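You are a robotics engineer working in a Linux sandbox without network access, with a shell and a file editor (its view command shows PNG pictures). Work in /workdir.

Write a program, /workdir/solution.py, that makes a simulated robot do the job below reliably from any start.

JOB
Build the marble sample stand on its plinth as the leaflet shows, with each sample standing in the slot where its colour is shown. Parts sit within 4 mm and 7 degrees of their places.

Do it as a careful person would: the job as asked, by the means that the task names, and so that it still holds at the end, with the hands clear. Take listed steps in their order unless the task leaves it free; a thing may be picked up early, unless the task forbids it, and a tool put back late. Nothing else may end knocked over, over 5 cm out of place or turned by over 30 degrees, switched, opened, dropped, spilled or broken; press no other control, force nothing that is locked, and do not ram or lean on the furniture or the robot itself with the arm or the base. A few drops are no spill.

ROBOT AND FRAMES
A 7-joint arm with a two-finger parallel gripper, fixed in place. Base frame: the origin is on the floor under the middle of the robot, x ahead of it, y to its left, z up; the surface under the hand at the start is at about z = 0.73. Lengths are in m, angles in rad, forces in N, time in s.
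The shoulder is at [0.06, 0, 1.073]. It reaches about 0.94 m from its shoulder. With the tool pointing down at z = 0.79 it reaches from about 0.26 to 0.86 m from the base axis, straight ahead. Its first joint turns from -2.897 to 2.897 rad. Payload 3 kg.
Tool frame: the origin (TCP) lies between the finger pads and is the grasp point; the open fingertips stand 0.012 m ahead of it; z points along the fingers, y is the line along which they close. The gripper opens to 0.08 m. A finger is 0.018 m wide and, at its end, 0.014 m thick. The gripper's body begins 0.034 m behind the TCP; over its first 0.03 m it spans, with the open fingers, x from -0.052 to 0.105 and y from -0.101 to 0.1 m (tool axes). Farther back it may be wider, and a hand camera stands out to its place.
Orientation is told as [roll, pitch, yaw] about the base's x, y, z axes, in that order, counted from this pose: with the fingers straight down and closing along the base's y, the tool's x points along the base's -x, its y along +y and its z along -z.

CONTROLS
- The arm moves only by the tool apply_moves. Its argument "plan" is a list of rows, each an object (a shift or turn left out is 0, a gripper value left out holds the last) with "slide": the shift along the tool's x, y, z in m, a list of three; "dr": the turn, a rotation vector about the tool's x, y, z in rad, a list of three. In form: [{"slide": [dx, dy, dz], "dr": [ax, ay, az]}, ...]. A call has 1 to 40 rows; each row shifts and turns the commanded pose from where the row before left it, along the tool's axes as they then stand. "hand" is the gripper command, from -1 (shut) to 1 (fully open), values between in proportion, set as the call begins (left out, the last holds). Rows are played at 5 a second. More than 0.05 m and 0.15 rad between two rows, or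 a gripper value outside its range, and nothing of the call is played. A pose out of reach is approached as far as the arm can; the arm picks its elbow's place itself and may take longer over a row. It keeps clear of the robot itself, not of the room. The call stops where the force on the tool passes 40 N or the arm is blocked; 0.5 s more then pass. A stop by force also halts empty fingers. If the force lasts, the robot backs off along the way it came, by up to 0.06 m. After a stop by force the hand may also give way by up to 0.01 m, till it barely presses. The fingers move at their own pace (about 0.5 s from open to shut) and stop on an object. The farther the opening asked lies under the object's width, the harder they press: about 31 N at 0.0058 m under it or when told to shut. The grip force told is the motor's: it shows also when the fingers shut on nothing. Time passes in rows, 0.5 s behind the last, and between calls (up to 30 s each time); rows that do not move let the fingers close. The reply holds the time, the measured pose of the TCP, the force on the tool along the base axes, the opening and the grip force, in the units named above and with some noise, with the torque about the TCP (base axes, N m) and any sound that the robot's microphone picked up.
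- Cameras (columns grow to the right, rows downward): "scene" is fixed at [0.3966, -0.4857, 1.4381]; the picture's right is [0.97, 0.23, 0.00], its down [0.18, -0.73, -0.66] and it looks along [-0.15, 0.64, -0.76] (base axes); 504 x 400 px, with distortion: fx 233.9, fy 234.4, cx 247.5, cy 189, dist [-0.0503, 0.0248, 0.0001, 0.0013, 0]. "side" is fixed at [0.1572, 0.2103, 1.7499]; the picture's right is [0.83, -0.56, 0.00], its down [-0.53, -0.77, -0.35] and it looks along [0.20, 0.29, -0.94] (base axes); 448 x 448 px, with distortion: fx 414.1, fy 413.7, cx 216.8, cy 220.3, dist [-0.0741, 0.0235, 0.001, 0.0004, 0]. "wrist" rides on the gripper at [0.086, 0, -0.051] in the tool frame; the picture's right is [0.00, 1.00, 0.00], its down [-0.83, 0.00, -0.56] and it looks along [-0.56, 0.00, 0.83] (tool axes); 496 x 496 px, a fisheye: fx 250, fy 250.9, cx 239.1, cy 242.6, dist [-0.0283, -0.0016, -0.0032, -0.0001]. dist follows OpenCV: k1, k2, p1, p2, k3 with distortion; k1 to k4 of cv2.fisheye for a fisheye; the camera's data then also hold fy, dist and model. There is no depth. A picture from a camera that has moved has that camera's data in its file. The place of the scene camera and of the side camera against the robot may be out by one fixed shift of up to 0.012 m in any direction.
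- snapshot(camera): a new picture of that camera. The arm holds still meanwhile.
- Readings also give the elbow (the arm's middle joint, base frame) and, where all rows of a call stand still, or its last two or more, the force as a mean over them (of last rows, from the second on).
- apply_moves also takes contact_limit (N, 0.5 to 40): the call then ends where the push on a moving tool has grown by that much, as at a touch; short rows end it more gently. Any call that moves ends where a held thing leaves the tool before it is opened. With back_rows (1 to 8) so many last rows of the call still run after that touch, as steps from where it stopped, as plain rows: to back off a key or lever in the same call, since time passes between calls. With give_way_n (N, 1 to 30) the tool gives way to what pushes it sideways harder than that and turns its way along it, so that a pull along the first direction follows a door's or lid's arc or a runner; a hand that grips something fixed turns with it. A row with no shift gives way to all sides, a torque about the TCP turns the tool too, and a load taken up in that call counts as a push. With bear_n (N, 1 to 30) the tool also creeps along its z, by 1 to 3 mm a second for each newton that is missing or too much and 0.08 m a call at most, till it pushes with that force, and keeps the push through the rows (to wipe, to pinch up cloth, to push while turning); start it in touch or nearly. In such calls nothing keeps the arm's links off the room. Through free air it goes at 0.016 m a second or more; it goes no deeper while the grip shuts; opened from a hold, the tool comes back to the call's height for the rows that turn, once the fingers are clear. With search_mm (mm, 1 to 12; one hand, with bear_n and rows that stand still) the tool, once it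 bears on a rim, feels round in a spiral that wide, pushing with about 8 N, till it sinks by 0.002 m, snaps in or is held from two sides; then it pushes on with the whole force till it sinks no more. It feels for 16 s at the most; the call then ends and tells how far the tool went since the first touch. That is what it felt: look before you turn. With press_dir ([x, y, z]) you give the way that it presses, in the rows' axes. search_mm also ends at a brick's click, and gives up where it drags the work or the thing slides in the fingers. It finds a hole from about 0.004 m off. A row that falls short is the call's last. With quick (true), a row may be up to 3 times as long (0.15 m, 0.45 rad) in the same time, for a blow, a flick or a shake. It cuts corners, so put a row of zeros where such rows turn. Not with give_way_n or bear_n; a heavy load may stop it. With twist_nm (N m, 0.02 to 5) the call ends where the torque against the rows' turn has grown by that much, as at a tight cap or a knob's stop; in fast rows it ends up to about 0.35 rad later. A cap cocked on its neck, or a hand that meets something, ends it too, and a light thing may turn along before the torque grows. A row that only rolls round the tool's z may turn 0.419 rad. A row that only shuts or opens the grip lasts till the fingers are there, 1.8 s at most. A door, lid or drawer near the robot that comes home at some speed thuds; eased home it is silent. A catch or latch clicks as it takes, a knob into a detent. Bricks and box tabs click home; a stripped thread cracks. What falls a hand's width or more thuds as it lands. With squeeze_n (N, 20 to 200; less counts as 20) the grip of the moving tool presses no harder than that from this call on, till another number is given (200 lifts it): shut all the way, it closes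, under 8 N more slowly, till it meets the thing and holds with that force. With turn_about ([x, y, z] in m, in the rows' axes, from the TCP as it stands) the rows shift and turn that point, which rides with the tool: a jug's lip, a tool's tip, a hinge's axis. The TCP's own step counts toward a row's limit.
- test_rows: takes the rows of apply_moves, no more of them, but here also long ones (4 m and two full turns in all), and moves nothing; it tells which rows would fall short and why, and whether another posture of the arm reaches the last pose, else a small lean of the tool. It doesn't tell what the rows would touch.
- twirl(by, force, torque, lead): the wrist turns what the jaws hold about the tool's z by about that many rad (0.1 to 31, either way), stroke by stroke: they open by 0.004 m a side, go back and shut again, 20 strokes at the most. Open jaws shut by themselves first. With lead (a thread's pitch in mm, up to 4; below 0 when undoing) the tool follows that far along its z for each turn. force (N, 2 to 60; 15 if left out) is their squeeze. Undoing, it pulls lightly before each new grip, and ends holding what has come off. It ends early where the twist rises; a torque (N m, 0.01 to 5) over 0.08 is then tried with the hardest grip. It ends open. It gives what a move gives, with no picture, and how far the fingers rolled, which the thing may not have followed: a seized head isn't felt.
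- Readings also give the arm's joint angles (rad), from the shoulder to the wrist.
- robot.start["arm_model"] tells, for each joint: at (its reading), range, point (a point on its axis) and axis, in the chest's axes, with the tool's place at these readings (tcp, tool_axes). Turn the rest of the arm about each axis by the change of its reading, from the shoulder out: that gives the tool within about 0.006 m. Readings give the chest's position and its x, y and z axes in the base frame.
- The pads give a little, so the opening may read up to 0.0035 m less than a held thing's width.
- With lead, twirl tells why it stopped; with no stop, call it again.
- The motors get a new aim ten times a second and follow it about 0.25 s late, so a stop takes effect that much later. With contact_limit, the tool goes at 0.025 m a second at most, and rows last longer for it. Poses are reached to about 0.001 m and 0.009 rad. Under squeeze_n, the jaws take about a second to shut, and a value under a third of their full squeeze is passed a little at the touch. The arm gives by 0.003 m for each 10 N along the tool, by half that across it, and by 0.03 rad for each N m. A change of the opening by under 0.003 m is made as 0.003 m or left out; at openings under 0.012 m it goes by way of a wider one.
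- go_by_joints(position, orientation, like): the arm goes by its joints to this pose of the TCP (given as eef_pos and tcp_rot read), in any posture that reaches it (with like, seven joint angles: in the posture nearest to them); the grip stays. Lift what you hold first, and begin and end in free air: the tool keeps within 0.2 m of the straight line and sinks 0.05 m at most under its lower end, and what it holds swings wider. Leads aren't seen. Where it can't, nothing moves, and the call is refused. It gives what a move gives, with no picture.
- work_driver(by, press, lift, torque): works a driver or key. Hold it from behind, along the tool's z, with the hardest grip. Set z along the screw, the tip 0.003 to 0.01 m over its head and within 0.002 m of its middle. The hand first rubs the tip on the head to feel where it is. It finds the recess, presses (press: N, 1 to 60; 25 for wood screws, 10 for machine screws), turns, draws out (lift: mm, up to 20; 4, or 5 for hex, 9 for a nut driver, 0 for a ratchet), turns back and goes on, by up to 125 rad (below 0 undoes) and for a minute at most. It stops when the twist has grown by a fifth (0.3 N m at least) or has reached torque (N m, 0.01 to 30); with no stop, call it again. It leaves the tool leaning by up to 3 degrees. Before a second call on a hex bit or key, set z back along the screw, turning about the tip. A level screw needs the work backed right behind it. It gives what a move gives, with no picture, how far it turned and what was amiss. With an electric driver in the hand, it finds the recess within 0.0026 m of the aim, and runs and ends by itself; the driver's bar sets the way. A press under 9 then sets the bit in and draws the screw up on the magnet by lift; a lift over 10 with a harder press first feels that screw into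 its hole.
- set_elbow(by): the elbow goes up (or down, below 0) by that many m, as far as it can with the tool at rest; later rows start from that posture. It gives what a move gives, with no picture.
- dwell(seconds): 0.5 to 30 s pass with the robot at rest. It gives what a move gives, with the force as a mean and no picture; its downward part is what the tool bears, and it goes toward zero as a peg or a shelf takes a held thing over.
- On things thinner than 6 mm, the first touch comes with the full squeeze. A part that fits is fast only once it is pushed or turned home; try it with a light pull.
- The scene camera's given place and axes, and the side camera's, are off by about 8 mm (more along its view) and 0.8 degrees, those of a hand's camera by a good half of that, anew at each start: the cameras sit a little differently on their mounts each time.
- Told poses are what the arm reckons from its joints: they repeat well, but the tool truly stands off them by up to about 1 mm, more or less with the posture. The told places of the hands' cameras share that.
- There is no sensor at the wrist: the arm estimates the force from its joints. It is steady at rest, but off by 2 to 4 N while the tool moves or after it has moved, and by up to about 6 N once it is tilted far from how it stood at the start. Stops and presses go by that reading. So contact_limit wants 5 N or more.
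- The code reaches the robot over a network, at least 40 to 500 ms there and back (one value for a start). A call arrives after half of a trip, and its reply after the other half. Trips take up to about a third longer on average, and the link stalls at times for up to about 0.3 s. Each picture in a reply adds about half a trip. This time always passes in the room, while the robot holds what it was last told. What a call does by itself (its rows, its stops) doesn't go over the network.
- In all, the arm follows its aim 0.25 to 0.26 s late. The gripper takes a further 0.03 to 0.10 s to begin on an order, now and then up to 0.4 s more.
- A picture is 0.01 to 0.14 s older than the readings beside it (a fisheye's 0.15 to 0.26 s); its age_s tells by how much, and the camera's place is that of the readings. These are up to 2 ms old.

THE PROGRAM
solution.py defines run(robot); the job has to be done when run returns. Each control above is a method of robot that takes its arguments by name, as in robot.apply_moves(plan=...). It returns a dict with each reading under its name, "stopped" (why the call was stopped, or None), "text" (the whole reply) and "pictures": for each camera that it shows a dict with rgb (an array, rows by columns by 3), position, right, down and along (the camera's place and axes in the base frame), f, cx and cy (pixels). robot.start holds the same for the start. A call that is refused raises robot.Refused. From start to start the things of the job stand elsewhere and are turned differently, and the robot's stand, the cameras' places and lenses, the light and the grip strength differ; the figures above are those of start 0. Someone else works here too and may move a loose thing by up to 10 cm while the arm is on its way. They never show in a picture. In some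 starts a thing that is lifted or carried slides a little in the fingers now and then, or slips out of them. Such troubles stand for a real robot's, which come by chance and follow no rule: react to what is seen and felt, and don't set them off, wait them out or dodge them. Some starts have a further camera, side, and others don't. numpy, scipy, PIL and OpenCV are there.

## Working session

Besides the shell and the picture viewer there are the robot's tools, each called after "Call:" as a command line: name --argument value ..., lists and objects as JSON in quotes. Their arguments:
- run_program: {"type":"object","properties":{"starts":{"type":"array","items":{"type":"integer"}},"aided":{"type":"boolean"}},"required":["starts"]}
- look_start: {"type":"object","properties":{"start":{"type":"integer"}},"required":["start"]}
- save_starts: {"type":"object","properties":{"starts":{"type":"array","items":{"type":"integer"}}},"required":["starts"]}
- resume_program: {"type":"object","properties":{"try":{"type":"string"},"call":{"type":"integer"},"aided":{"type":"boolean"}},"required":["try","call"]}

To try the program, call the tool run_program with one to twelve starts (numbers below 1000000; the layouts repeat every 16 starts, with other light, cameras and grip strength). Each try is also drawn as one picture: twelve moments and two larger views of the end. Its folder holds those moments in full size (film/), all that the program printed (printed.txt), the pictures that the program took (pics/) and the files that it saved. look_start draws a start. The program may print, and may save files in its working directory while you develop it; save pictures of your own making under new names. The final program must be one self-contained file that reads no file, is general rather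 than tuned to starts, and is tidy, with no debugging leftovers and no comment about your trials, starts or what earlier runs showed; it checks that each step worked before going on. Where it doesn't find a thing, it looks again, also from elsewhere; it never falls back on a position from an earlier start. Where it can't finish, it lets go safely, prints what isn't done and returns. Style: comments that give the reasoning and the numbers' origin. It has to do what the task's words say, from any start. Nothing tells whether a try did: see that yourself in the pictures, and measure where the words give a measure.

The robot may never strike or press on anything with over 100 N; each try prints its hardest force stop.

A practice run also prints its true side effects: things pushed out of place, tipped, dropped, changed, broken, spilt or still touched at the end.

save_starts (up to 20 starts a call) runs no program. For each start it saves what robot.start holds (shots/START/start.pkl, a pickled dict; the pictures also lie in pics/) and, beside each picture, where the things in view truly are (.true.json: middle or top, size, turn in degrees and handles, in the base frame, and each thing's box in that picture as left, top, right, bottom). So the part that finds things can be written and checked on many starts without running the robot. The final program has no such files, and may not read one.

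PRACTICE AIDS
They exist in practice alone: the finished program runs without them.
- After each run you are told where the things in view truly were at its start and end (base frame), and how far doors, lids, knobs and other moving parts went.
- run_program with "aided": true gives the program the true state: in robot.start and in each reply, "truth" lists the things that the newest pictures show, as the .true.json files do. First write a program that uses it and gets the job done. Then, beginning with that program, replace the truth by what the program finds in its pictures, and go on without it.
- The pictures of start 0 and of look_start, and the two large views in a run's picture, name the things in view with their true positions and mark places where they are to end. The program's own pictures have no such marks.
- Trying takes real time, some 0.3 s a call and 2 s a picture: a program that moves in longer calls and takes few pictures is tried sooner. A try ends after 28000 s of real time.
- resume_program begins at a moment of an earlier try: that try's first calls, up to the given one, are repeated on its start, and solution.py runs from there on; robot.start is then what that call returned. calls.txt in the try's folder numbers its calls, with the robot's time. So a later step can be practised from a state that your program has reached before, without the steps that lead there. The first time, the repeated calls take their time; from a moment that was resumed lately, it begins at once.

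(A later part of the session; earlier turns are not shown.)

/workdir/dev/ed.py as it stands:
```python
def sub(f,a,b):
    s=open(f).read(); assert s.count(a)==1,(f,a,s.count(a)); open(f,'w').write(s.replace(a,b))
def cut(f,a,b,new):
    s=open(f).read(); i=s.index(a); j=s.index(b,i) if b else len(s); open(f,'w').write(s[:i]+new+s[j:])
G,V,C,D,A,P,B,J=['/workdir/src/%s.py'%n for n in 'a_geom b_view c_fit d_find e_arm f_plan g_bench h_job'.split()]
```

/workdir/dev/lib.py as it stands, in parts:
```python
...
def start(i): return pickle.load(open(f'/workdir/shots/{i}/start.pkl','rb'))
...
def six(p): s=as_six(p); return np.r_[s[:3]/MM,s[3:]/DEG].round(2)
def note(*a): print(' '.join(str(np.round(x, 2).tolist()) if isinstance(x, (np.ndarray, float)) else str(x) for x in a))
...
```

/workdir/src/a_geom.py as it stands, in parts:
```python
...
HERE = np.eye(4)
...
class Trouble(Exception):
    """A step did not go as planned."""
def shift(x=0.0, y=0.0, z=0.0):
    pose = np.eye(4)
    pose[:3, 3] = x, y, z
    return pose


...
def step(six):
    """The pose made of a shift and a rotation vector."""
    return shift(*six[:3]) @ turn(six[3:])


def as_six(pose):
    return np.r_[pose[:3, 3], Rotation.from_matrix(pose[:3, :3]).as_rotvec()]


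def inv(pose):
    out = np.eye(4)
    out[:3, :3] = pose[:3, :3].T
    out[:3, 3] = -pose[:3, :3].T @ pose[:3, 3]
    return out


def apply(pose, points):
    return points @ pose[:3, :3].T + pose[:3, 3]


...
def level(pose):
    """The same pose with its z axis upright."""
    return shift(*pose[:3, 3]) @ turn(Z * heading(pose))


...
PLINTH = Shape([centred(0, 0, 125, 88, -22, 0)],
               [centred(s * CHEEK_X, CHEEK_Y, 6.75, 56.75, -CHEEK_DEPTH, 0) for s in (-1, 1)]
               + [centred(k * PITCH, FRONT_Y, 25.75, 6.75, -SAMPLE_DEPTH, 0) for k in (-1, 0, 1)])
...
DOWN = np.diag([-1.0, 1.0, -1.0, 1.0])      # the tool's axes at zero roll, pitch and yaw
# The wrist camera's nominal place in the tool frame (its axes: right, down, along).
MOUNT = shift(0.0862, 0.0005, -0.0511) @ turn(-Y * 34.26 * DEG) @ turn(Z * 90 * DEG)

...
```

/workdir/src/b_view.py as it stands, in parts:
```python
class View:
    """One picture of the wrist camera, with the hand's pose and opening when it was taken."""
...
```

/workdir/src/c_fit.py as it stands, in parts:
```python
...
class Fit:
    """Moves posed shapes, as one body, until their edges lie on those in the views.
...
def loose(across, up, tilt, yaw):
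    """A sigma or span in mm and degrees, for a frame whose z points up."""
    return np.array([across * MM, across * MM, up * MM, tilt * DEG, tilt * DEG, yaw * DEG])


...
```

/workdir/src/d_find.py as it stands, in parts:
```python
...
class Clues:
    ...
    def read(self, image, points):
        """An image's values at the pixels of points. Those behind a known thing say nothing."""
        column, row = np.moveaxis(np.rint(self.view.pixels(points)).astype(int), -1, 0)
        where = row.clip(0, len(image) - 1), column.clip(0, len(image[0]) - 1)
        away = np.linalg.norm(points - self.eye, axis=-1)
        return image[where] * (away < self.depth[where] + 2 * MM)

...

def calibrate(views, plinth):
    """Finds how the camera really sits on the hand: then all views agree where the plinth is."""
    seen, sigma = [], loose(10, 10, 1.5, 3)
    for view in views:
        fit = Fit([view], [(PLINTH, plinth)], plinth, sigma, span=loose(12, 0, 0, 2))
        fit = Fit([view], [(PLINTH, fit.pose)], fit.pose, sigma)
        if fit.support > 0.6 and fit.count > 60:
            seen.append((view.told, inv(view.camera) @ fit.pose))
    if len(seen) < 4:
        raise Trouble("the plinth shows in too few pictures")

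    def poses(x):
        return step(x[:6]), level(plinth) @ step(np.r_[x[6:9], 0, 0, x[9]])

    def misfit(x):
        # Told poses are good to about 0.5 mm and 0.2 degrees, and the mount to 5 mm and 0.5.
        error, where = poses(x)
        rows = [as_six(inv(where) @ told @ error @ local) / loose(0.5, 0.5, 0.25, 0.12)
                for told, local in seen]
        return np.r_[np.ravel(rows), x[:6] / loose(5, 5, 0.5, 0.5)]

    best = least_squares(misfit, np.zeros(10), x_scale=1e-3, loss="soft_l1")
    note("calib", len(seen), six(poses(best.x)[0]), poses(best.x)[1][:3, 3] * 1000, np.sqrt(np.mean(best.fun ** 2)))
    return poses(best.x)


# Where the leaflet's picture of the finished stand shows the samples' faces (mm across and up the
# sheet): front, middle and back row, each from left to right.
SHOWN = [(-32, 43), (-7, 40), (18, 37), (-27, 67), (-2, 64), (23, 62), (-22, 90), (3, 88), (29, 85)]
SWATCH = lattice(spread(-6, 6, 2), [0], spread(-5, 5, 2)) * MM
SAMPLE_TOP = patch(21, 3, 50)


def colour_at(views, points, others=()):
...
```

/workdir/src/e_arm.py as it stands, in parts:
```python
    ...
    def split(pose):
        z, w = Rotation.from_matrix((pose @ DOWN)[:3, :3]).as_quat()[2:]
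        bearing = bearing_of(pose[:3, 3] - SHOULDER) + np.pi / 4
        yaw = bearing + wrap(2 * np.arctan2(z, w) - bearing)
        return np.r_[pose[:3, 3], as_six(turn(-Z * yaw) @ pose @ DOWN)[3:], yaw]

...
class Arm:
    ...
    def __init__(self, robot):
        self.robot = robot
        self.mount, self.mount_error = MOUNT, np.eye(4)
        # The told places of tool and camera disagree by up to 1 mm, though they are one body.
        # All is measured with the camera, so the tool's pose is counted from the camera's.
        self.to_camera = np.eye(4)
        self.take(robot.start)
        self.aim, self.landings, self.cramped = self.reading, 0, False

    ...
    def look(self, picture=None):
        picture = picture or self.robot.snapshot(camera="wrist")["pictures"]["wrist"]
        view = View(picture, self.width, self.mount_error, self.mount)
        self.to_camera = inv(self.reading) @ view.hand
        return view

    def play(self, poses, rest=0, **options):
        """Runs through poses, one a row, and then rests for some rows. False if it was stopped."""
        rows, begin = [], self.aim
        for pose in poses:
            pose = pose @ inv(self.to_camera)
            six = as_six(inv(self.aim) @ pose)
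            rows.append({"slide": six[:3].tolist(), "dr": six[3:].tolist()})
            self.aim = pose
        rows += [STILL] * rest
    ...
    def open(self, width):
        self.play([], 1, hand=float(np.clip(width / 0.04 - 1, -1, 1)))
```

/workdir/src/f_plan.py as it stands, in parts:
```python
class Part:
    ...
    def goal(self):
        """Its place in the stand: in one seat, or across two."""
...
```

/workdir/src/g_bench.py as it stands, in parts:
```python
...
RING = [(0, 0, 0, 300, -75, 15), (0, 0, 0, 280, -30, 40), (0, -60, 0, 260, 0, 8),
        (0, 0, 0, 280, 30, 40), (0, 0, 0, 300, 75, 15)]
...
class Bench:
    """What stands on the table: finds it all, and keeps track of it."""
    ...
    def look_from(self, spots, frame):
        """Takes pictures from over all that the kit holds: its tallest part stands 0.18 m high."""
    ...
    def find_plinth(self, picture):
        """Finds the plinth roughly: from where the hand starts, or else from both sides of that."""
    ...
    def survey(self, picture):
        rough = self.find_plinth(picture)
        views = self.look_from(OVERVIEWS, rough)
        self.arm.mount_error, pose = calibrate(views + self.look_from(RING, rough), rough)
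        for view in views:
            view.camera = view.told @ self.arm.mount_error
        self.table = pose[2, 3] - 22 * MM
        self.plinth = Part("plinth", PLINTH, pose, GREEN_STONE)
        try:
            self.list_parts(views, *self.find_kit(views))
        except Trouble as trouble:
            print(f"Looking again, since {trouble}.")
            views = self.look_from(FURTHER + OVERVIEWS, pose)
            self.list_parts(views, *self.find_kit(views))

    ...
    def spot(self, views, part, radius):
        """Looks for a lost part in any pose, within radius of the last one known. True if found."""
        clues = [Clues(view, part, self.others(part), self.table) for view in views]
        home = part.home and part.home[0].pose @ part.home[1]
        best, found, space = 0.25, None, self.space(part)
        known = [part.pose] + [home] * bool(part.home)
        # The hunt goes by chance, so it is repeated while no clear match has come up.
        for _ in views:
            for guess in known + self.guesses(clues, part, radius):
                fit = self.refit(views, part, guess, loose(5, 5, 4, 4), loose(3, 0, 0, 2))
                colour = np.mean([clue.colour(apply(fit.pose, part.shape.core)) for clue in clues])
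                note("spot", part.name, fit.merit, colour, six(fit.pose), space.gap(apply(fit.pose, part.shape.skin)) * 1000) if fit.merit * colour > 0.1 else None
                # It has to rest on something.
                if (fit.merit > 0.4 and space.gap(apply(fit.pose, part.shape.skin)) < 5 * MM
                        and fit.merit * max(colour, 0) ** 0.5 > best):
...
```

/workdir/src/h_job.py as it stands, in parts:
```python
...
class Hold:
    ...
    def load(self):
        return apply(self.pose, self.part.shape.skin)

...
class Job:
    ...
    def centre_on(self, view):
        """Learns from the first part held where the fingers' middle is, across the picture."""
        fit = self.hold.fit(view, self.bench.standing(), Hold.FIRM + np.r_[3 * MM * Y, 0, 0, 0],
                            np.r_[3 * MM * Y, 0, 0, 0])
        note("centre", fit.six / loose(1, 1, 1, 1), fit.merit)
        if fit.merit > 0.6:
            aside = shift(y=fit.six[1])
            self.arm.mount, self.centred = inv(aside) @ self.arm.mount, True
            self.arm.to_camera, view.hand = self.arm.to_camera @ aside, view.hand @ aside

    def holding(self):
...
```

```bash
cd /workdir && sed -n 270,345p runs/025_start169/notes.txt | grep -v "spot\|refit centre sample of the middle row \[.*\] 0.[0-5]" | cut -c1-210; python - <<'E'
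import pickle,numpy as np
L=pickle.load(open('/workdir/runs/025_start169/log.pkl','rb'))
for i in list(range(272,281))+list(range(289,296))+list(range(362,372)):
    n,k,r=L[i]
    if 'eef_pos' in r: print(i,len(k.get('plan',[])),{a:b for a,b in k.items() if a!='plan'},r['eef_pos'],r['tcp_rot'],r['ft_force'],r['grip_width'],r['finger_force'],(r['stopped'] or '')[:50],[(t['centre'],t['tilt']) for t in r['truth'] if 'white marble s' in t['name']])
E
```

```text
[272] follow plinth [-0.02, 0.13, -0.38, -0.0, 0.03, -0.01] 0.66 0.62 641
[272] refit right sample of the middle row [-0.54, 0.52, -0.63, -0.38, 0.01, 0.02] 0.77 0.71 42
[272] confirm right sample of the middle row 0.71 0.56 [-0.55, 0.35, -0.63]
[272] grip centre sample of the middle row 8.3 [0.0, 0.0, 55.0, 0.0, 0.0, 90.0] 0.0 8.3 [0.45, 0.42, 0.36] False
[275] follow rack [-0.75, -0.04, -0.08, 0.05, 0.05, 0.03] 0.62 0.6 238
[275] refit centre sample of the middle row [0.01, 0.02, -0.04, 0.05, 0.0, -0.03] 0.81 0.78 39
[275] colour 0.99
[277] at grip [-0.13, -0.15, -0.28, 0.09, 0.09, 0.06]
[278] closed 0.0 [-0.7, 0.3, 3.6]
[278] TROUBLE centre sample of the middle row the fingers did not close on it  0.0
[283] follow rack [0.86, -0.4, 0.27, -0.08, 0.02, 0.25] 0.59 0.58 185
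[285] follow rack [-0.03, 0.45, 0.7, 0.2, 0.16, -0.06] 0.69 0.67 174
[287] follow rack [-0.5, -0.54, -1.62, -0.45, 0.08, 0.01] 0.64 0.61 201
[287] refit centre sample of the middle row [0.97, -1.02, 0.78, -0.56, -1.12, -0.58] 0.82 0.8 64
[287] refit centre sample of the middle row [0.98, -1.03, 0.74, -0.55, -1.17, -0.61] 0.82 0.8 64
[287] refit centre sample of the middle row [-0.19, -0.11, -0.78, -0.12, 0.51, -1.64] 0.82 0.8 64
[287] refit centre sample of the middle row [-0.49, 0.5, 0.32, 1.89, 1.94, -0.32] 0.83 0.8 64
[287] refit centre sample of the middle row [0.31, 0.7, 0.12, 1.67, -0.25, -1.33] 0.82 0.8 64
[287] refit centre sample of the middle row [0.75, -0.27, -0.24, -0.95, -2.32, -0.55] 0.83 0.8 64
[287] refit centre sample of the middle row [-1.66, -1.68, 0.74, -3.88, 4.94, 2.02] 0.82 0.8 63
[287] refit centre sample of the middle row [0.68, -1.62, -10.88, 0.97, 1.26, -3.77] 0.82 0.8 64
[287] refit centre sample of the middle row [-1.25, -0.69, -11.27, 1.53, 0.63, -2.64] 0.82 0.79 64
[287] refit centre sample of the middle row [1.04, 0.61, -10.82, -0.54, -1.74, -0.39] 0.82 0.8 64
[287] best None
[287] found centre sample of the middle row 0.51 0.8 rack [543.62, 234.25, 736.21, 0.04, 0.43, -84.53] [543.74, 234.13, 761.21]
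[287] grip centre sample of the middle row 8.3 [0.0, 0.0, 55.0, 0.0, 0.0, 90.0] 0.0 8.3 [0.46, 0.43, 0.35] False
[290] follow rack [0.14, 0.59, 0.77, -0.03, -0.26, 0.28] 0.56 0.54 237
[290] refit centre sample of the middle row [0.2, 0.22, -0.07, 0.01, 0.01, 0.01] 0.81 0.8 39
[290] colour 0.99
[292] at grip [-0.18, -0.11, -0.07, 0.07, 0.12, 0.07]
[293] closed 0.0 [0.3, -1.0, 0.4]
[293] TROUBLE centre sample of the middle row the fingers did not close on it stopped in row 1: the force on the tool passed its limit at  0.0
[298] follow rack [0.25, -0.48, 0.07, 0.29, 0.07, -0.22] 0.6 0.58 202
[300] follow rack [0.17, 0.42, 1.19, 0.18, 0.03, -0.14] 0.69 0.66 169
[302] follow rack [-0.77, -0.54, -1.76, -0.39, 0.17, 0.04] 0.65 0.63 202
[302] refit centre sample of the middle row [0.83, -1.46, -0.11, -0.21, -1.03, -0.12] 0.81 0.78 61
[302] refit centre sample of the middle row [1.05, -1.66, -0.18, -0.2, -1.03, -0.11] 0.81 0.78 61
[302] refit centre sample of the middle row [-1.06, 0.09, -0.41, 0.39, 2.84, -0.89] 0.81 0.78 61
[302] refit centre sample of the middle row [1.08, 0.21, 0.5, 1.58, -3.91, 0.68] 0.81 0.78 61
[302] refit centre sample of the middle row [0.79, -0.85, -1.25, -1.9, 0.01, -0.43] 0.81 0.78 61
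[302] refit centre sample of the middle row [-0.54, -0.09, -1.83, -1.25, 1.47, 0.92] 0.81 0.78 61
[302] best None
[302] found centre sample of the middle row 0.5 0.78 rack [543.54, 234.54, 736.36, 0.1, 0.42, -84.58] [543.64, 234.4, 761.36]
[302] grip centre sample of the middle row 9.3 [0.0, 3.0, 56.38, 7.85, -7.85, 89.75] 0.0 8.3 [0.43, 0.18, 0.39] False
[305] follow rack [0.84, 0.51, 0.64, 0.03, -0.36, -0.06] 0.58 0.58 243
[305] refit centre sample of the middle row [1.05, 0.23, 0.01, 0.03, 0.09, -0.1] 0.73 0.72 41
[305] colour 1.0
[307] at grip [-0.24, -0.23, -0.2, -0.17, -0.15, 0.25]
[308] closed 0.0 [-0.1, 0.9, 1.3]
[308] TROUBLE centre sample of the middle row the fingers did not close on it  0.0
[313] follow rack [-0.08, -0.52, 0.65, 0.09, -0.06, 0.14] 0.56 0.53 197
[315] follow rack [-0.48, 0.56, 0.52, 0.11, 0.51, 0.07] 0.69 0.67 172
273 1 {'hand': 0.5} [0.6354, -0.062, 0.8748] [-0.002, -0.18, 0.003] [-0.3, 1.0, -1.4] 0.0604 0.0  [([0.543, 0.234, 0.761], 0)]
274 10 {} [0.5439, 0.2351, 0.8363] [-0.003, 0.0, 0.089] [-0.7, -0.6, -0.4] 0.0604 0.1  [([0.543, 0.234, 0.761], 0)]
276 11 {'contact_limit': 10} [0.5438, 0.2349, 0.7949] [-0.003, 0.0, 0.089] [-0.5, 0.6, 0.1] 0.0604 0.1  [([0.543, 0.234, 0.761], 0)]
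277 3 {} [0.5438, 0.235, 0.7963] [-0.003, 0.0, 0.089] [0.0, 0.1, -0.6] 0.0604 0.1  [([0.543, 0.234, 0.761], 0)]
278 1 {'hand': -1.0} [0.5439, 0.2346, 0.7976] [-0.003, -0.005, 0.089] [-0.7, 0.3, 3.6] 0.0 33.7  [([0.544, 0.235, 0.761], 0)]
279 1 {'hand': -0.85} [0.5438, 0.2346, 0.7977] [-0.003, -0.005, 0.089] [0.0, 1.3, 0.4] 0.0061 0.1  [([0.544, 0.233, 0.761], 0)]
280 5 {} [0.5441, 0.2348, 0.8373] [-0.003, -0.005, 0.089] [0.4, 0.7, -0.7] 0.0061 0.1  [([0.544, 0.233, 0.761], 0)]
289 12 {} [0.5429, 0.2341, 0.8354] [0.006, 0.002, 0.098] [-0.3, 0.8, 0.1] 0.06 0.1  [([0.544, 0.233, 0.761], 0)]
291 11 {'contact_limit': 10} [0.5452, 0.2343, 0.7966] [-0.002, 0.007, 0.098] [0.1, -0.5, -0.5] 0.06 0.0  [([0.544, 0.233, 0.761], 0)]
292 3 {} [0.5451, 0.2341, 0.7965] [-0.002, 0.007, 0.098] [0.0, -0.5, -0.5] 0.06 0.0  [([0.544, 0.233, 0.761], 0)]
293 1 {'hand': -1.0} [0.5452, 0.2341, 0.7978] [-0.002, 0.007, 0.098] [0.3, -1.0, 0.4] 0.0 34.1 stopped in row 1: the force on the tool passed its [([0.544, 0.232, 0.761], 0)]
294 1 {'hand': -0.85} [0.5452, 0.2343, 0.7978] [-0.002, 0.007, 0.098] [0.2, 0.0, 0.7] 0.0061 0.0  [([0.544, 0.232, 0.761], 0)]
295 5 {} [0.545, 0.234, 0.8378] [0.0, 0.007, 0.098] [0.5, 0.4, -1.8] 0.0061 0.2  [([0.544, 0.232, 0.761], 0)]
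363 1 {'hand': 0.5} [0.4948, 0.2587, 0.9992] [0.0, -0.138, -0.551] [0.9, 1.0, 0.1] 0.0597 0.0  [([0.545, 0.228, 0.761], 0)]
364 9 {} [0.5452, 0.2296, 0.8361] [0.002, -0.026, 0.103] [-0.2, 0.1, -1.8] 0.0597 0.0  [([0.545, 0.228, 0.761], 0)]
366 11 {'contact_limit': 10} [0.5467, 0.2303, 0.7959] [0.007, -0.019, 0.103] [0.5, 0.2, -0.4] 0.0597 0.0  [([0.545, 0.228, 0.761], 0)]
367 3 {} [0.5469, 0.2287, 0.796] [0.007, -0.019, 0.103] [0.7, 0.6, -1.2] 0.0597 0.2  [([0.545, 0.228, 0.761], 0)]
368 1 {'hand': -1.0} [0.5469, 0.2286, 0.796] [0.007, -0.019, 0.112] [-1.2, 0.3, -1.6] 0.049 44.2  [([0.545, 0.229, 0.761], 0)]
369 8 {'contact_limit': 20} [0.5455, 0.2291, 0.8174] [0.005, -0.019, 0.112] [1.0, 1.1, -3.4] 0.049 43.9  [([0.544, 0.229, 0.782], 0)]
370 2 {} [0.5459, 0.2297, 0.8451] [0.009, -0.028, 0.105] [0.1, -0.3, -3.5] 0.049 43.9  [([0.545, 0.23, 0.81], 0)]
```

```bash
cd /workdir && cat > /tmp/t.py <<'E'
exec(open('/workdir/dev/lib.py').read())
def tool(r):
    R=np.eye(4);R[:3,:3]=Rotation.from_euler('xyz',r['tcp_rot']).as_matrix();return shift(*r['eef_pos'])@R@DOWN
for d in sorted(glob.glob('/workdir/runs/025*')):
    L=pickle.load(open(d+'/log.pkl','rb'));out=[];last=None
    for n,k,r in L:
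        if 'eef_pos' in r: last=r
        if n=='snapshot':
            p=r['pictures']['wrist'];told=np.eye(4);told[:3,:3]=np.c_[p['right'],p['down'],p['along']];told[:3,3]=p['position']
            out.append(as_six(inv(tool(last))@told@inv(MOUNT))/loose(1,1,1,1))
    out=np.array(out);N=open(d+'/notes.txt').read().split('\n')
    print(d[-3:],out.mean(0).round(1),out.std(0).round(1),[l[5:110] for l in N if 'calib' in l][0])
E
python /tmp/t.py; grep -n "grip centre sample\|at grip\|closed" runs/025_start169/notes.txt | cut -c1-150 | tail -32 | head -14
```

```text
160 [ 0.3 -1.   0.   0.   0.  -0.1] [0.3 0.5 0.2 0.  0.1 0.1] calib 8 [1.57, 4.82, -3.55, -0.22, 0.38, 0.36] [423.29, 563.23, 752.01] 0.57
161 [ 0.4 -0.8  0.   0.   0.1 -0. ] [0.2 0.5 0.2 0.  0.  0. ] calib 8 [1.8, -5.2, -3.64, -0.03, 0.4, 0.44] [647.35, -100.51, 752.11] 0.62
162 [ 0.4 -1.   0.1 -0.   0.1  0.1] [0.4 0.5 0.2 0.1 0.1 0. ] calib 8 [1.33, 1.96, -7.34, 0.42, 0.06, -0.53] [646.84, -50.05, 752.5] 0.69
163 [-0.2  0.2  0.1 -0.   0.1 -0. ] [0.5 0.3 0.2 0.  0.  0. ] calib 8 [-3.78, -2.37, 1.28, -0.06, 0.41, 0.14] [528.07, 458.44, 752.46] 0.42
164 [-0.6 -0.  -0.1  0.1  0.   0.1] [0.3 0.5 0.2 0.  0.1 0. ] calib 8 [1.03, 2.03, 1.57, -0.15, -0.1, -0.23] [648.56, 1.06, 752.82] 0.56
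165 [-0.6 -0.6  0.3 -0.   0.   0.1] [0.3 0.3 0.2 0.  0.  0. ] calib 8 [2.35, -2.04, -7.86, 0.07, -0.12, -0.1] [648.37, 0.68, 752.15] 0.67
166 [ 0.5 -0.8 -0.2 -0.   0.   0.1] [0.2 0.6 0.2 0.  0.  0. ] calib 8 [2.85, -2.14, -1.21, -0.25, 0.36, 0.21] [527.63, 457.45, 753.13] 0.49
167 [-0.5 -0.7  0.2 -0.1  0.  -0. ] [0.5 0.3 0.3 0.  0.1 0. ] calib 8 [0.99, 3.94, -5.61, 0.31, -0.14, -0.68] [494.05, 492.62, 752.71] 0.6
168 [-0.3 -1.3 -0.  -0.   0.1  0. ] [0.7 0.3 0.2 0.  0.  0. ] calib 8 [0.45, -1.15, -2.98, 0.11, 0.06, -0.01] [600.42, 457.77, 753.35] 0.42
169 [-0.  -1.   4.2 -0.1 -0.  -0. ] [0.6 0.3 0.2 0.1 0.1 0. ] calib 6 [2.86, 9.39, -15.27, 0.1, 0.3, -0.86] [648.63, 0.5, 753.32] 2.52
170 [ 0.4 -0.2  0.   0.   0.1  0. ] [0.4 0.3 0.2 0.1 0.  0. ] calib 8 [-3.67, 1.78, -6.73, 0.14, 0.42, -0.32] [562.95, 422.46, 751.55] 0.52
171 [-0.4 -0.   0.1 -0.   0.   0. ] [0.2 0.4 0.2 0.  0.  0. ] calib 8 [3.36, 5.76, 4.77, -0.33, 0.03, -0.21] [647.75, 101.07, 751.95] 0.52
236:[239] at grip [0.08, -0.29, 0.58, -0.07, 0.12, -0.15]
237:[240] closed 49.4 [1.2, 1.2, -1.1]
258:[259] at grip [0.16, -0.5, 0.24, 0.06, -0.11, 0.21]
259:[260] closed 49.4 [1.3, -1.2, 0.0]
273:[272] grip centre sample of the middle row 8.3 [0.0, 0.0, 55.0, 0.0, 0.0, 90.0] 0.0 8.3 [0.45, 0.42, 0.36] False
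277:[277] at grip [-0.13, -0.15, -0.28, 0.09, 0.09, 0.06]
278:[278] closed 0.0 [-0.7, 0.3, 3.6]
305:[287] grip centre sample of the middle row 8.3 [0.0, 0.0, 55.0, 0.0, 0.0, 90.0] 0.0 8.3 [0.46, 0.43, 0.35] False
309:[292] at grip [-0.18, -0.11, -0.07, 0.07, 0.12, 0.07]
310:[293] closed 0.0 [0.3, -1.0, 0.4]
337:[302] grip centre sample of the middle row 9.3 [0.0, 3.0, 56.38, 7.85, -7.85, 89.75] 0.0 8.3 [0.43, 0.18, 0.39] False
341:[307] at grip [-0.24, -0.23, -0.2, -0.17, -0.15, 0.25]
342:[308] closed 0.0 [-0.1, 0.9, 1.3]
369:[317] grip centre sample of the middle row 8.3 [0.0, 0.0, 55.0, 0.0, 0.0, 90.0] 0.0 8.3 [0.46, 0.43, 0.35] False
```

```bash
cd /workdir && cat > /tmp/t.py <<'E'
exec(open('/workdir/dev/lib.py').read())
def tool(r):
    R=np.eye(4);R[:3,:3]=Rotation.from_euler('xyz',r['tcp_rot']).as_matrix();return shift(*r['eef_pos'])@R@DOWN
seen={}
for d in sorted(glob.glob('/workdir/runs/*/log.pkl'))+sorted(glob.glob('/workdir/shots/*/start.pkl')):
    s=int(d.split('/')[-2].split('start')[-1])
    if s in seen: continue
    try:
        L=pickle.load(open(d,'rb'));r=L if isinstance(L,dict) else L[0][2]
        p=r['pictures']['wrist']
    except Exception as e: continue
    told=np.eye(4);told[:3,:3]=np.c_[p['right'],p['down'],p['along']];told[:3,3]=p['position']
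    c=''
    try: c=[l[5:110] for l in open(d.replace('log.pkl','notes.txt')).read().split('\n') if 'calib' in l][0]
    except Exception: pass
    seen[s]=(as_six(inv(tool(r))@told@inv(MOUNT))/loose(1,1,1,1),p['f'],c)
A=np.array([v[0] for v in seen.values()]);print(len(A),A.mean(0),A.std(0))
for s,(a,f,c) in sorted(seen.items()):
    if abs(a[[0,2]]).max()>1.3 or abs(a[1])>2 or abs(a[3:]).max()>.3 or (c and (float(c.split()[-1])>.9 or not c.strip().startswith('calib 8'))): print(s,a.round(1),round(f),c)
print(np.percentile([v[1] for v in seen.values()],[0,10,50,90,100]))
E
python /tmp/t.py; head -30 runs/025_start169/notes.txt | cut -c1-150; cat runs/025_start169/pics/000_wrist.json; cat runs/025_start168/pics/000_wrist.json
```

```text
91 [ 0.044 -0.544  0.165 -0.002  0.04  -0.003] [0.79  0.619 0.765 0.058 0.054 0.057]
21 [ 0.9 -1.  -0.3 -0.   0.   0. ] 250 calib 7 [-3.0, 4.52, -10.68, -0.09, -0.04, -0.46] [647.07, -0.33, 752.21] 0.65
55 [-4.6 -0.7  5.6  0.1 -0.  -0. ] 250 calib 4 [0.34, 1.36, -18.85, 0.35, 0.08, 0.22] [494.5, 492.86, 753.18] 0.85
60 [ 1.8 -0.2  0.5 -0.   0.1 -0.1] 250 calib 5 [5.65, 7.24, 7.16, -0.45, 0.37, 0.35] [422.38, 564.19, 752.82] 0.74
100 [-0.3 -0.3  1.5  0.  -0.  -0.1] 250 calib 7 [-1.72, 3.6, -11.01, -0.06, 0.06, 0.36] [647.36, -0.77, 751.11] 3.46
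105 [-0.8  0.2  0.8  0.   0.  -0.1] 250 calib 7 [6.42, 5.32, -11.85, -0.04, -0.5, 0.48] [648.54, 0.1, 752.42] 0.79
149 [-0.5 -0.   0.3  0.1  0.1  0.1] 250 calib 8 [-0.12, 5.12, -11.81, -0.36, -0.17, -0.45] [647.5, -0.71, 752.13] 1.06
169 [-0.1 -1.1  4.2 -0.1  0.  -0. ] 250 calib 6 [2.86, 9.39, -15.27, 0.1, 0.3, -0.86] [648.63, 0.5, 753.32] 2.52
[250. 250. 250. 250. 250.]
[0] plinth [np.float64(0.49), np.float64(0.87), np.float64(0.41), np.float64(0.72)]
[16] calib 6 [2.86, 9.39, -15.27, 0.1, 0.3, -0.86] [648.63, 0.5, 753.32] 2.52
[16] kit rack 0.98 0.65 0.64 [619.63, 324.08, 749.25, 0.0, 0.0, -84.76]
[16] kit rack 0.79 0.47 0.46 [674.31, 329.06, 749.24, -0.0, 0.0, -84.79]
[16] kit rack 0.9 0.47 0.39 [611.92, 405.43, 749.73, 0.0, 0.0, -84.8]
[16] kit rack 0.83 0.39 0.34 [605.16, 486.88, 749.6, 0.0, -0.0, -85.2]
[16] kit rack 0.74 0.33 0.31 [663.62, 488.31, 749.98, -0.0, 0.0, -87.65]
[16] kit cheeks' holder 0.59 0.69 0.66 [808.89, -208.31, 754.72, -0.0, 0.0, -90.75]
[16] kit cheeks' holder 0.31 0.43 0.36 [837.76, -209.65, 754.46, 0.0, 0.0, -91.45]
[16] kit cheeks' holder 0.49 0.3 0.24 [758.35, -204.09, 756.71, -0.0, -0.0, -92.0]
[16] kit cheeks' holder 0.31 0.33 0.29 [808.2, -274.49, 754.6, -0.0, -0.0, -90.61]
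[16] kit cheeks' holder 0.32 0.31 0.25 [809.43, -142.11, 755.12, -0.0, 0.0, -90.75]
[16] kit leaflet 0.79 0.85 0.83 [780.47, 278.98, 735.71, 0.0, 0.0, -87.68]
[16] kit leaflet 0.55 0.44 0.43 [911.95, 432.21, 735.79, 0.0, 0.0, -98.5]
[16] kit leaflet 0.53 0.29 0.28 [881.96, 577.07, 733.22, -0.0, -0.0, -134.51]
[16] kit leaflet 0.53 0.44 0.28 [1042.74, -302.12, 734.77, -0.0, -0.0, -89.98]
[16] kit leaflet 0.54 0.47 0.27 [1042.98, -167.87, 734.7, -0.0, -0.0, -90.32]
[16] kit rail 0.55 0.81 0.81 [386.62, -285.12, 755.0, -0.0, 0.0, -43.74]
[16] kit rail 0.58 0.86 0.73 [626.24, -273.43, 754.63, 0.0, 0.0, 82.5]
[16] kit rail 0.46 0.86 0.73 [626.25, -273.44, 754.62, 0.0, 0.0, 82.49]
[16] kit rail 0.44 0.86 0.73 [626.25, -273.43, 754.62, 0.0, 0.0, 82.5]
[16] kit rail 0.49 0.6 0.52 [431.43, -328.03, 754.97, -0.0, 0.0, -43.76]
[16] colours [4, 8, 6, 7, 2, 1, 5, 0, 3] 0.14
[16] grip left cheek 0.5 [0.0, 2.0, 70.0, 19.61, -19.61, 88.44] 0.0 0.0 [0.62, 0.26, -0.28] False
[20] follow holder [0.54, -0.01, 0.3, -0.09, -0.23, -0.23] 0.65 0.59 263
[20] refit left cheek [0.08, 0.05, -0.1, -0.0, -0.01, -0.12] 0.72 0.63 87
[20] colour 0.79
[22] at grip [-0.06, -0.2, 0.78, 0.17, -0.06, -0.25]
[23] closed 11.8 [0.8, 1.9, -2.0]
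[26] centre [-0.3, 1.93, 0.11, 0.39, 0.03, -0.23] 0.58
{"position": [0.3562, 0.0614, 1.0335], "right": [0.0066, 1.0, 0.0056], "down": [0.8268, -0.0085, 0.5625], "along": [0.5625, 0.0009, -0.8269], "f": 250.0, "cx": 239.1, "cy": 242.6, "fy": 250.9, "dist": [-0.0283, -0.0016, -0.0032, -0.0001], "model": "fisheye", "age_s": 0.172}{"position": [0.2802, 0.2954, 1.0933], "right": [-0.0001, 1.0, 0.0004], "down": [0.8272, -0.0001, 0.5619], "along": [0.5619, 0.0004, -0.8272], "f": 250.0, "cx": 239.1, "cy": 242.6, "fy": 250.9, "dist": [-0.0283, -0.0016, -0.0032, -0.0001], "model": "fisheye", "age_s": 0.195}
```

```bash
cd /workdir && python - <<'E'
exec(open('dev/ed.py').read())
cut(D,'def calibrate(','# Where the leaflet','''def calibrate(views, plinth):
    """Finds how far the camera sits off its told place: then all views agree where the plinth is.

    It may be off by 20 mm, so that at first some views take wrong edges. Later rounds mend that.
    """
    def misfit(x):
        # Told poses are good to about 0.5 mm and 0.2 degrees, and the mount to 5 or 8 mm and 0.5.
        where = level(plinth) @ step(np.r_[x[6:9], 0, 0, x[9]])
        rows = [as_six(inv(where) @ told @ step(x[:6]) @ local) / loose(0.5, 0.5, 0.25, 0.12)
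                for told, local in seen]
        return np.r_[np.ravel(rows), x[:6] / loose(5, 8, 0.5, 0.5)]

    sigma = loose(10, 10, 1.5, 3)
    for span in (24, 12, 4):
        seen = []
        for view in views:
            fit = Fit([view], [(PLINTH, plinth)], plinth, sigma, span=loose(span, 0, 0, 2))
            fit = Fit([view], [(PLINTH, fit.pose)], fit.pose, sigma)
            if fit.support > 0.6 and fit.count > 60:
                seen.append((view.told, inv(view.camera) @ fit.pose))
        if not seen:
            break
        x = least_squares(misfit, np.zeros(10), x_scale=1e-3, loss="soft_l1").x
        note("calib", len(seen), six(step(x[:6])), plinth[:3, 3] * 1000, np.sqrt(np.mean(misfit(x) ** 2)))
        plinth = level(plinth) @ step(np.r_[x[6:9], 0, 0, x[9]])
        for view in views:
            view.camera = view.told @ step(x[:6])
    if len(seen) < 4:
        raise Trouble("the plinth shows in too few pictures")
    return step(x[:6]), plinth


''')
sub(B,'''        self.arm.mount_error, pose = calibrate(views + self.look_from(RING, rough), rough)
        for view in views:
            view.camera = view.told @ self.arm.mount_error
''','''        self.arm.mount_error, pose = calibrate(views + self.look_from(RING, rough), rough)
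        self.arm.fix_mount()
''')
sub(A,'''        self.mount, self.mount_error = MOUNT, np.eye(4)
''','''        self.mount, self.mount_error, self.told_mounts = MOUNT, np.eye(4), []
''')
sub(A,'''        self.to_camera = inv(self.reading) @ view.hand
        return view
''','''        self.to_camera = inv(self.reading) @ view.hand
        self.told_mounts.append(apply(inv(self.reading), view.told[:3, 3]))
        return view

    def fix_mount(self):
        """Takes the camera's told place on the hand from all pictures so far."""
        self.remount(np.mean(self.told_mounts, 0) - self.mount[:3, 3])

    def remount(self, offset):
        self.mount, self.to_camera = shift(*offset) @ self.mount, self.to_camera @ shift(*-offset)
''')
sub(J,'''            aside = shift(y=fit.six[1])
            self.arm.mount, self.centred = inv(aside) @ self.arm.mount, True
            self.arm.to_camera, view.hand = self.arm.to_camera @ aside, view.hand @ aside
''','''            self.arm.remount(-fit.six[1] * Y)
            view.hand, self.centred = view.hand @ shift(y=fit.six[1]), True
''')
sub(G,"MOUNT = shift(0.0862, 0.0005, -0.0511)","MOUNT = shift(0.0862, 0, -0.0511)")
sub(B,'''        known = [part.pose] + [home] * bool(part.home)
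''','''        known = [part.pose, part.goal()] + [home] * bool(part.home)
''')
E
cat > dev/calib_test.py <<'E'
exec(open('/workdir/dev/lib.py').read())
import time
N=[];note=lambda *a:N.append(a);six=lambda p:(as_six(p)/loose(1,1,1,1)).round(1)
rng=np.random.default_rng(int(sys.argv[1]));sc=float(sys.argv[2])
for d in sys.argv[3:]:
    d=glob.glob('/workdir/runs/'+d)[0];L=pickle.load(open(d+'/log.pkl','rb'))
    add=step(rng.normal(0,1,6)*loose(3.5,7,.3,.3)*sc)
    def pic(p):
        p=dict(p);told=np.eye(4);told[:3,:3]=np.c_[p['right'],p['down'],p['along']];told[:3,3]=p['position'];told=told@add
        p['right'],p['down'],p['along']=told[:3,:3].T;p['position']=told[:3,3]
        if p['rgb'].ndim<3: p['rgb']=cv2.imdecode(p['rgb'],1)
        return p
    pics=[pic(L[0][2]['pictures']['wrist'])]+[pic(r['pictures']['wrist']) for n,k,r in L if n=='snapshot'][:12]
    k=open(d+'/notes.txt').read().count('] plinth [')
    class FA:
        def look(s,p=None):
            v=View(p or pics[s.i],.08,HERE);s.i+=1;return v
        def go(s,*a,**k):pass
    a=FA();a.i=0;a.pose=shift(*L[0][2]['eef_pos']);b=Bench(a);del N[:];t=time.time()
    try:
        rough=b.find_plinth(pics[0]);a.i=k
        e,p=calibrate([b.look() for _ in range(8)],rough)
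        print(d[-12:],'add',six(add),[(n[1],round(n[4],2)) for n in N if n[0]=='calib'],six(e),six(add@e),(p[:3,3]*1000).round(1),'%.0fs'%(time.time()-t),flush=True)
    except Trouble as e: print(d,six(add),e,N)
E
python dev/calib_test.py 0 0 014_start55 014_start60 018_start100 018_start105 023_start149 025_start169 025_start168 013_start21 2>&1 | sed 's/np.float64//g'
for d in runs/025*; do grep -h "\] centre \[" $d/notes.txt | head -2 | cut -c1-60 | tr '\n' ' '; echo; done
```

```text
/014_start55 add [0. 0. 0. 0. 0. 0.] [(6, (0.64)), (8, (0.63)), (8, (0.63))] [  0.1   0.6 -18.    0.4   0.1   0.2] [  0.1   0.6 -18.    0.4   0.1   0.2] [494.6 492.8 752. ] 3s
/014_start60 add [0. 0. 0. 0. 0. 0.] [(8, (0.67)), (8, (0.67)), (8, (0.67))] [ 5.3  7.2  7.3 -0.5  0.5  0.3] [ 5.3  7.2  7.3 -0.5  0.5  0.3] [422.3 564.3 752.7] 3s
018_start100 add [0. 0. 0. 0. 0. 0.] [(7, (1.25)), (8, (0.67)), (8, (0.67))] [ -2.1   2.9 -12.8  -0.2   0.1   0.4] [ -2.1   2.9 -12.8  -0.2   0.1   0.4] [646.8  -0.1 751.9] 3s
018_start105 add [0. 0. 0. 0. 0. 0.] [(7, (0.75)), (8, (0.74)), (8, (0.74))] [  6.3   5.3 -12.   -0.1  -0.5   0.5] [  6.3   5.3 -12.   -0.1  -0.5   0.5] [648.6   0.1 752.4] 3s
023_start149 add [0. 0. 0. 0. 0. 0.] [(8, (1.16)), (8, (0.7)), (8, (0.7))] [ -0.3   4.8 -12.   -0.4  -0.1  -0.4] [ -0.3   4.8 -12.   -0.4  -0.1  -0.4] [647.5  -0.7 752. ] 3s
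025_start169 add [0. 0. 0. 0. 0. 0.] [(5, (1.03)), (8, (0.97)), (8, (0.97))] [  2.5   8.9 -15.1   0.    0.3  -0.8] [  2.5   8.9 -15.1   0.    0.3  -0.8] [648.9   0.4 752.7] 3s
025_start168 add [0. 0. 0. 0. 0. 0.] [(8, (0.42)), (8, (0.42)), (8, (0.42))] [ 0.4 -1.1 -3.   0.1  0.1 -0. ] [ 0.4 -1.1 -3.   0.1  0.1 -0. ] [600.4 457.8 753.4] 3s
/013_start21 add [0. 0. 0. 0. 0. 0.] [(7, (0.59)), (8, (0.56)), (8, (0.56))] [ -3.    4.8 -10.9  -0.1  -0.   -0.5] [ -3.    4.8 -10.9  -0.1  -0.   -0.5] [647.1  -0.3 752.5] 3s
[26] centre [-0.62, 0.72, -0.04, 0.05, -0.03, 0.22] 0.56 [28] centre [-0.64, 0.7, 0.01, 0.01, -0.01, 0.22] 0.64 
[26] centre [0.25, 0.84, -0.14, 0.12, -0.15, -0.01] 0.42 [28] centre [0.19, 0.87, -0.01, 0.05, -0.11, -0.02] 0.61 
[26] centre [-0.1, 1.1, -0.03, 0.04, -0.31, 0.06] 0.48 [28] centre [-0.08, 1.1, -0.08, -0.02, -0.34, 0.01] 0.55 
[26] centre [-0.6, 0.78, 0.09, -0.05, -0.04, 0.18] 0.54 [28] centre [-0.46, 0.74, 0.01, -0.03, -0.09, 0.17] 0.57 
[26] centre [-0.36, 0.84, 0.16, 0.08, 0.02, -0.07] 0.51 [28] centre [-0.43, 0.82, 0.23, 0.01, -0.0, -0.04] 0.61 
[26] centre [-0.52, 1.09, -0.1, 0.04, 0.11, -0.03] 0.51 [28] centre [-0.12, 1.11, -0.66, 0.03, -0.09, -0.02] 0.51 
[26] centre [-0.16, 1.1, 0.04, 0.19, 0.05, 0.06] 0.6 [28] centre [-0.28, 1.13, 0.08, 0.13, -0.01, 0.03] 0.66 
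[26] centre [-0.29, 0.78, 0.07, -0.1, -0.01, 0.03] 0.66 
[26] centre [-0.5, 0.81, -0.1, 0.19, -0.3, 0.19] 0.57 [28] centre [-0.66, 0.88, -0.05, 0.03, -0.1, 0.04] 0.66 
[26] centre [-0.3, 1.93, 0.11, 0.39, 0.03, -0.23] 0.58 [28] centre [0.29, 0.54, 0.0, 0.47, 0.46, -0.19] 0.75 
[26] centre [-0.42, 1.01, 0.23, 0.05, 0.02, 0.1] 0.65 
[26] centre [0.03, 1.05, 0.23, 0.09, -0.13, 0.0] 0.62 
```

```bash
cd /workdir && ls && wc -l src/*.py && ls runs | tail -15
```

```text
build.py
dev
old
pics
runs
shots
solution.py
src
start0
truthtab.py
   229 src/a_geom.py
    62 src/b_view.py
   186 src/c_fit.py
   343 src/d_find.py
   184 src/e_arm.py
   326 src/f_plan.py
   298 src/g_bench.py
   390 src/h_job.py
  2018 total
023_start151
024_start122
024_start145
025_start160
025_start161
025_start162
025_start163
025_start164
025_start165
025_start166
025_start167
025_start168
025_start169
025_start170
025_start171
```

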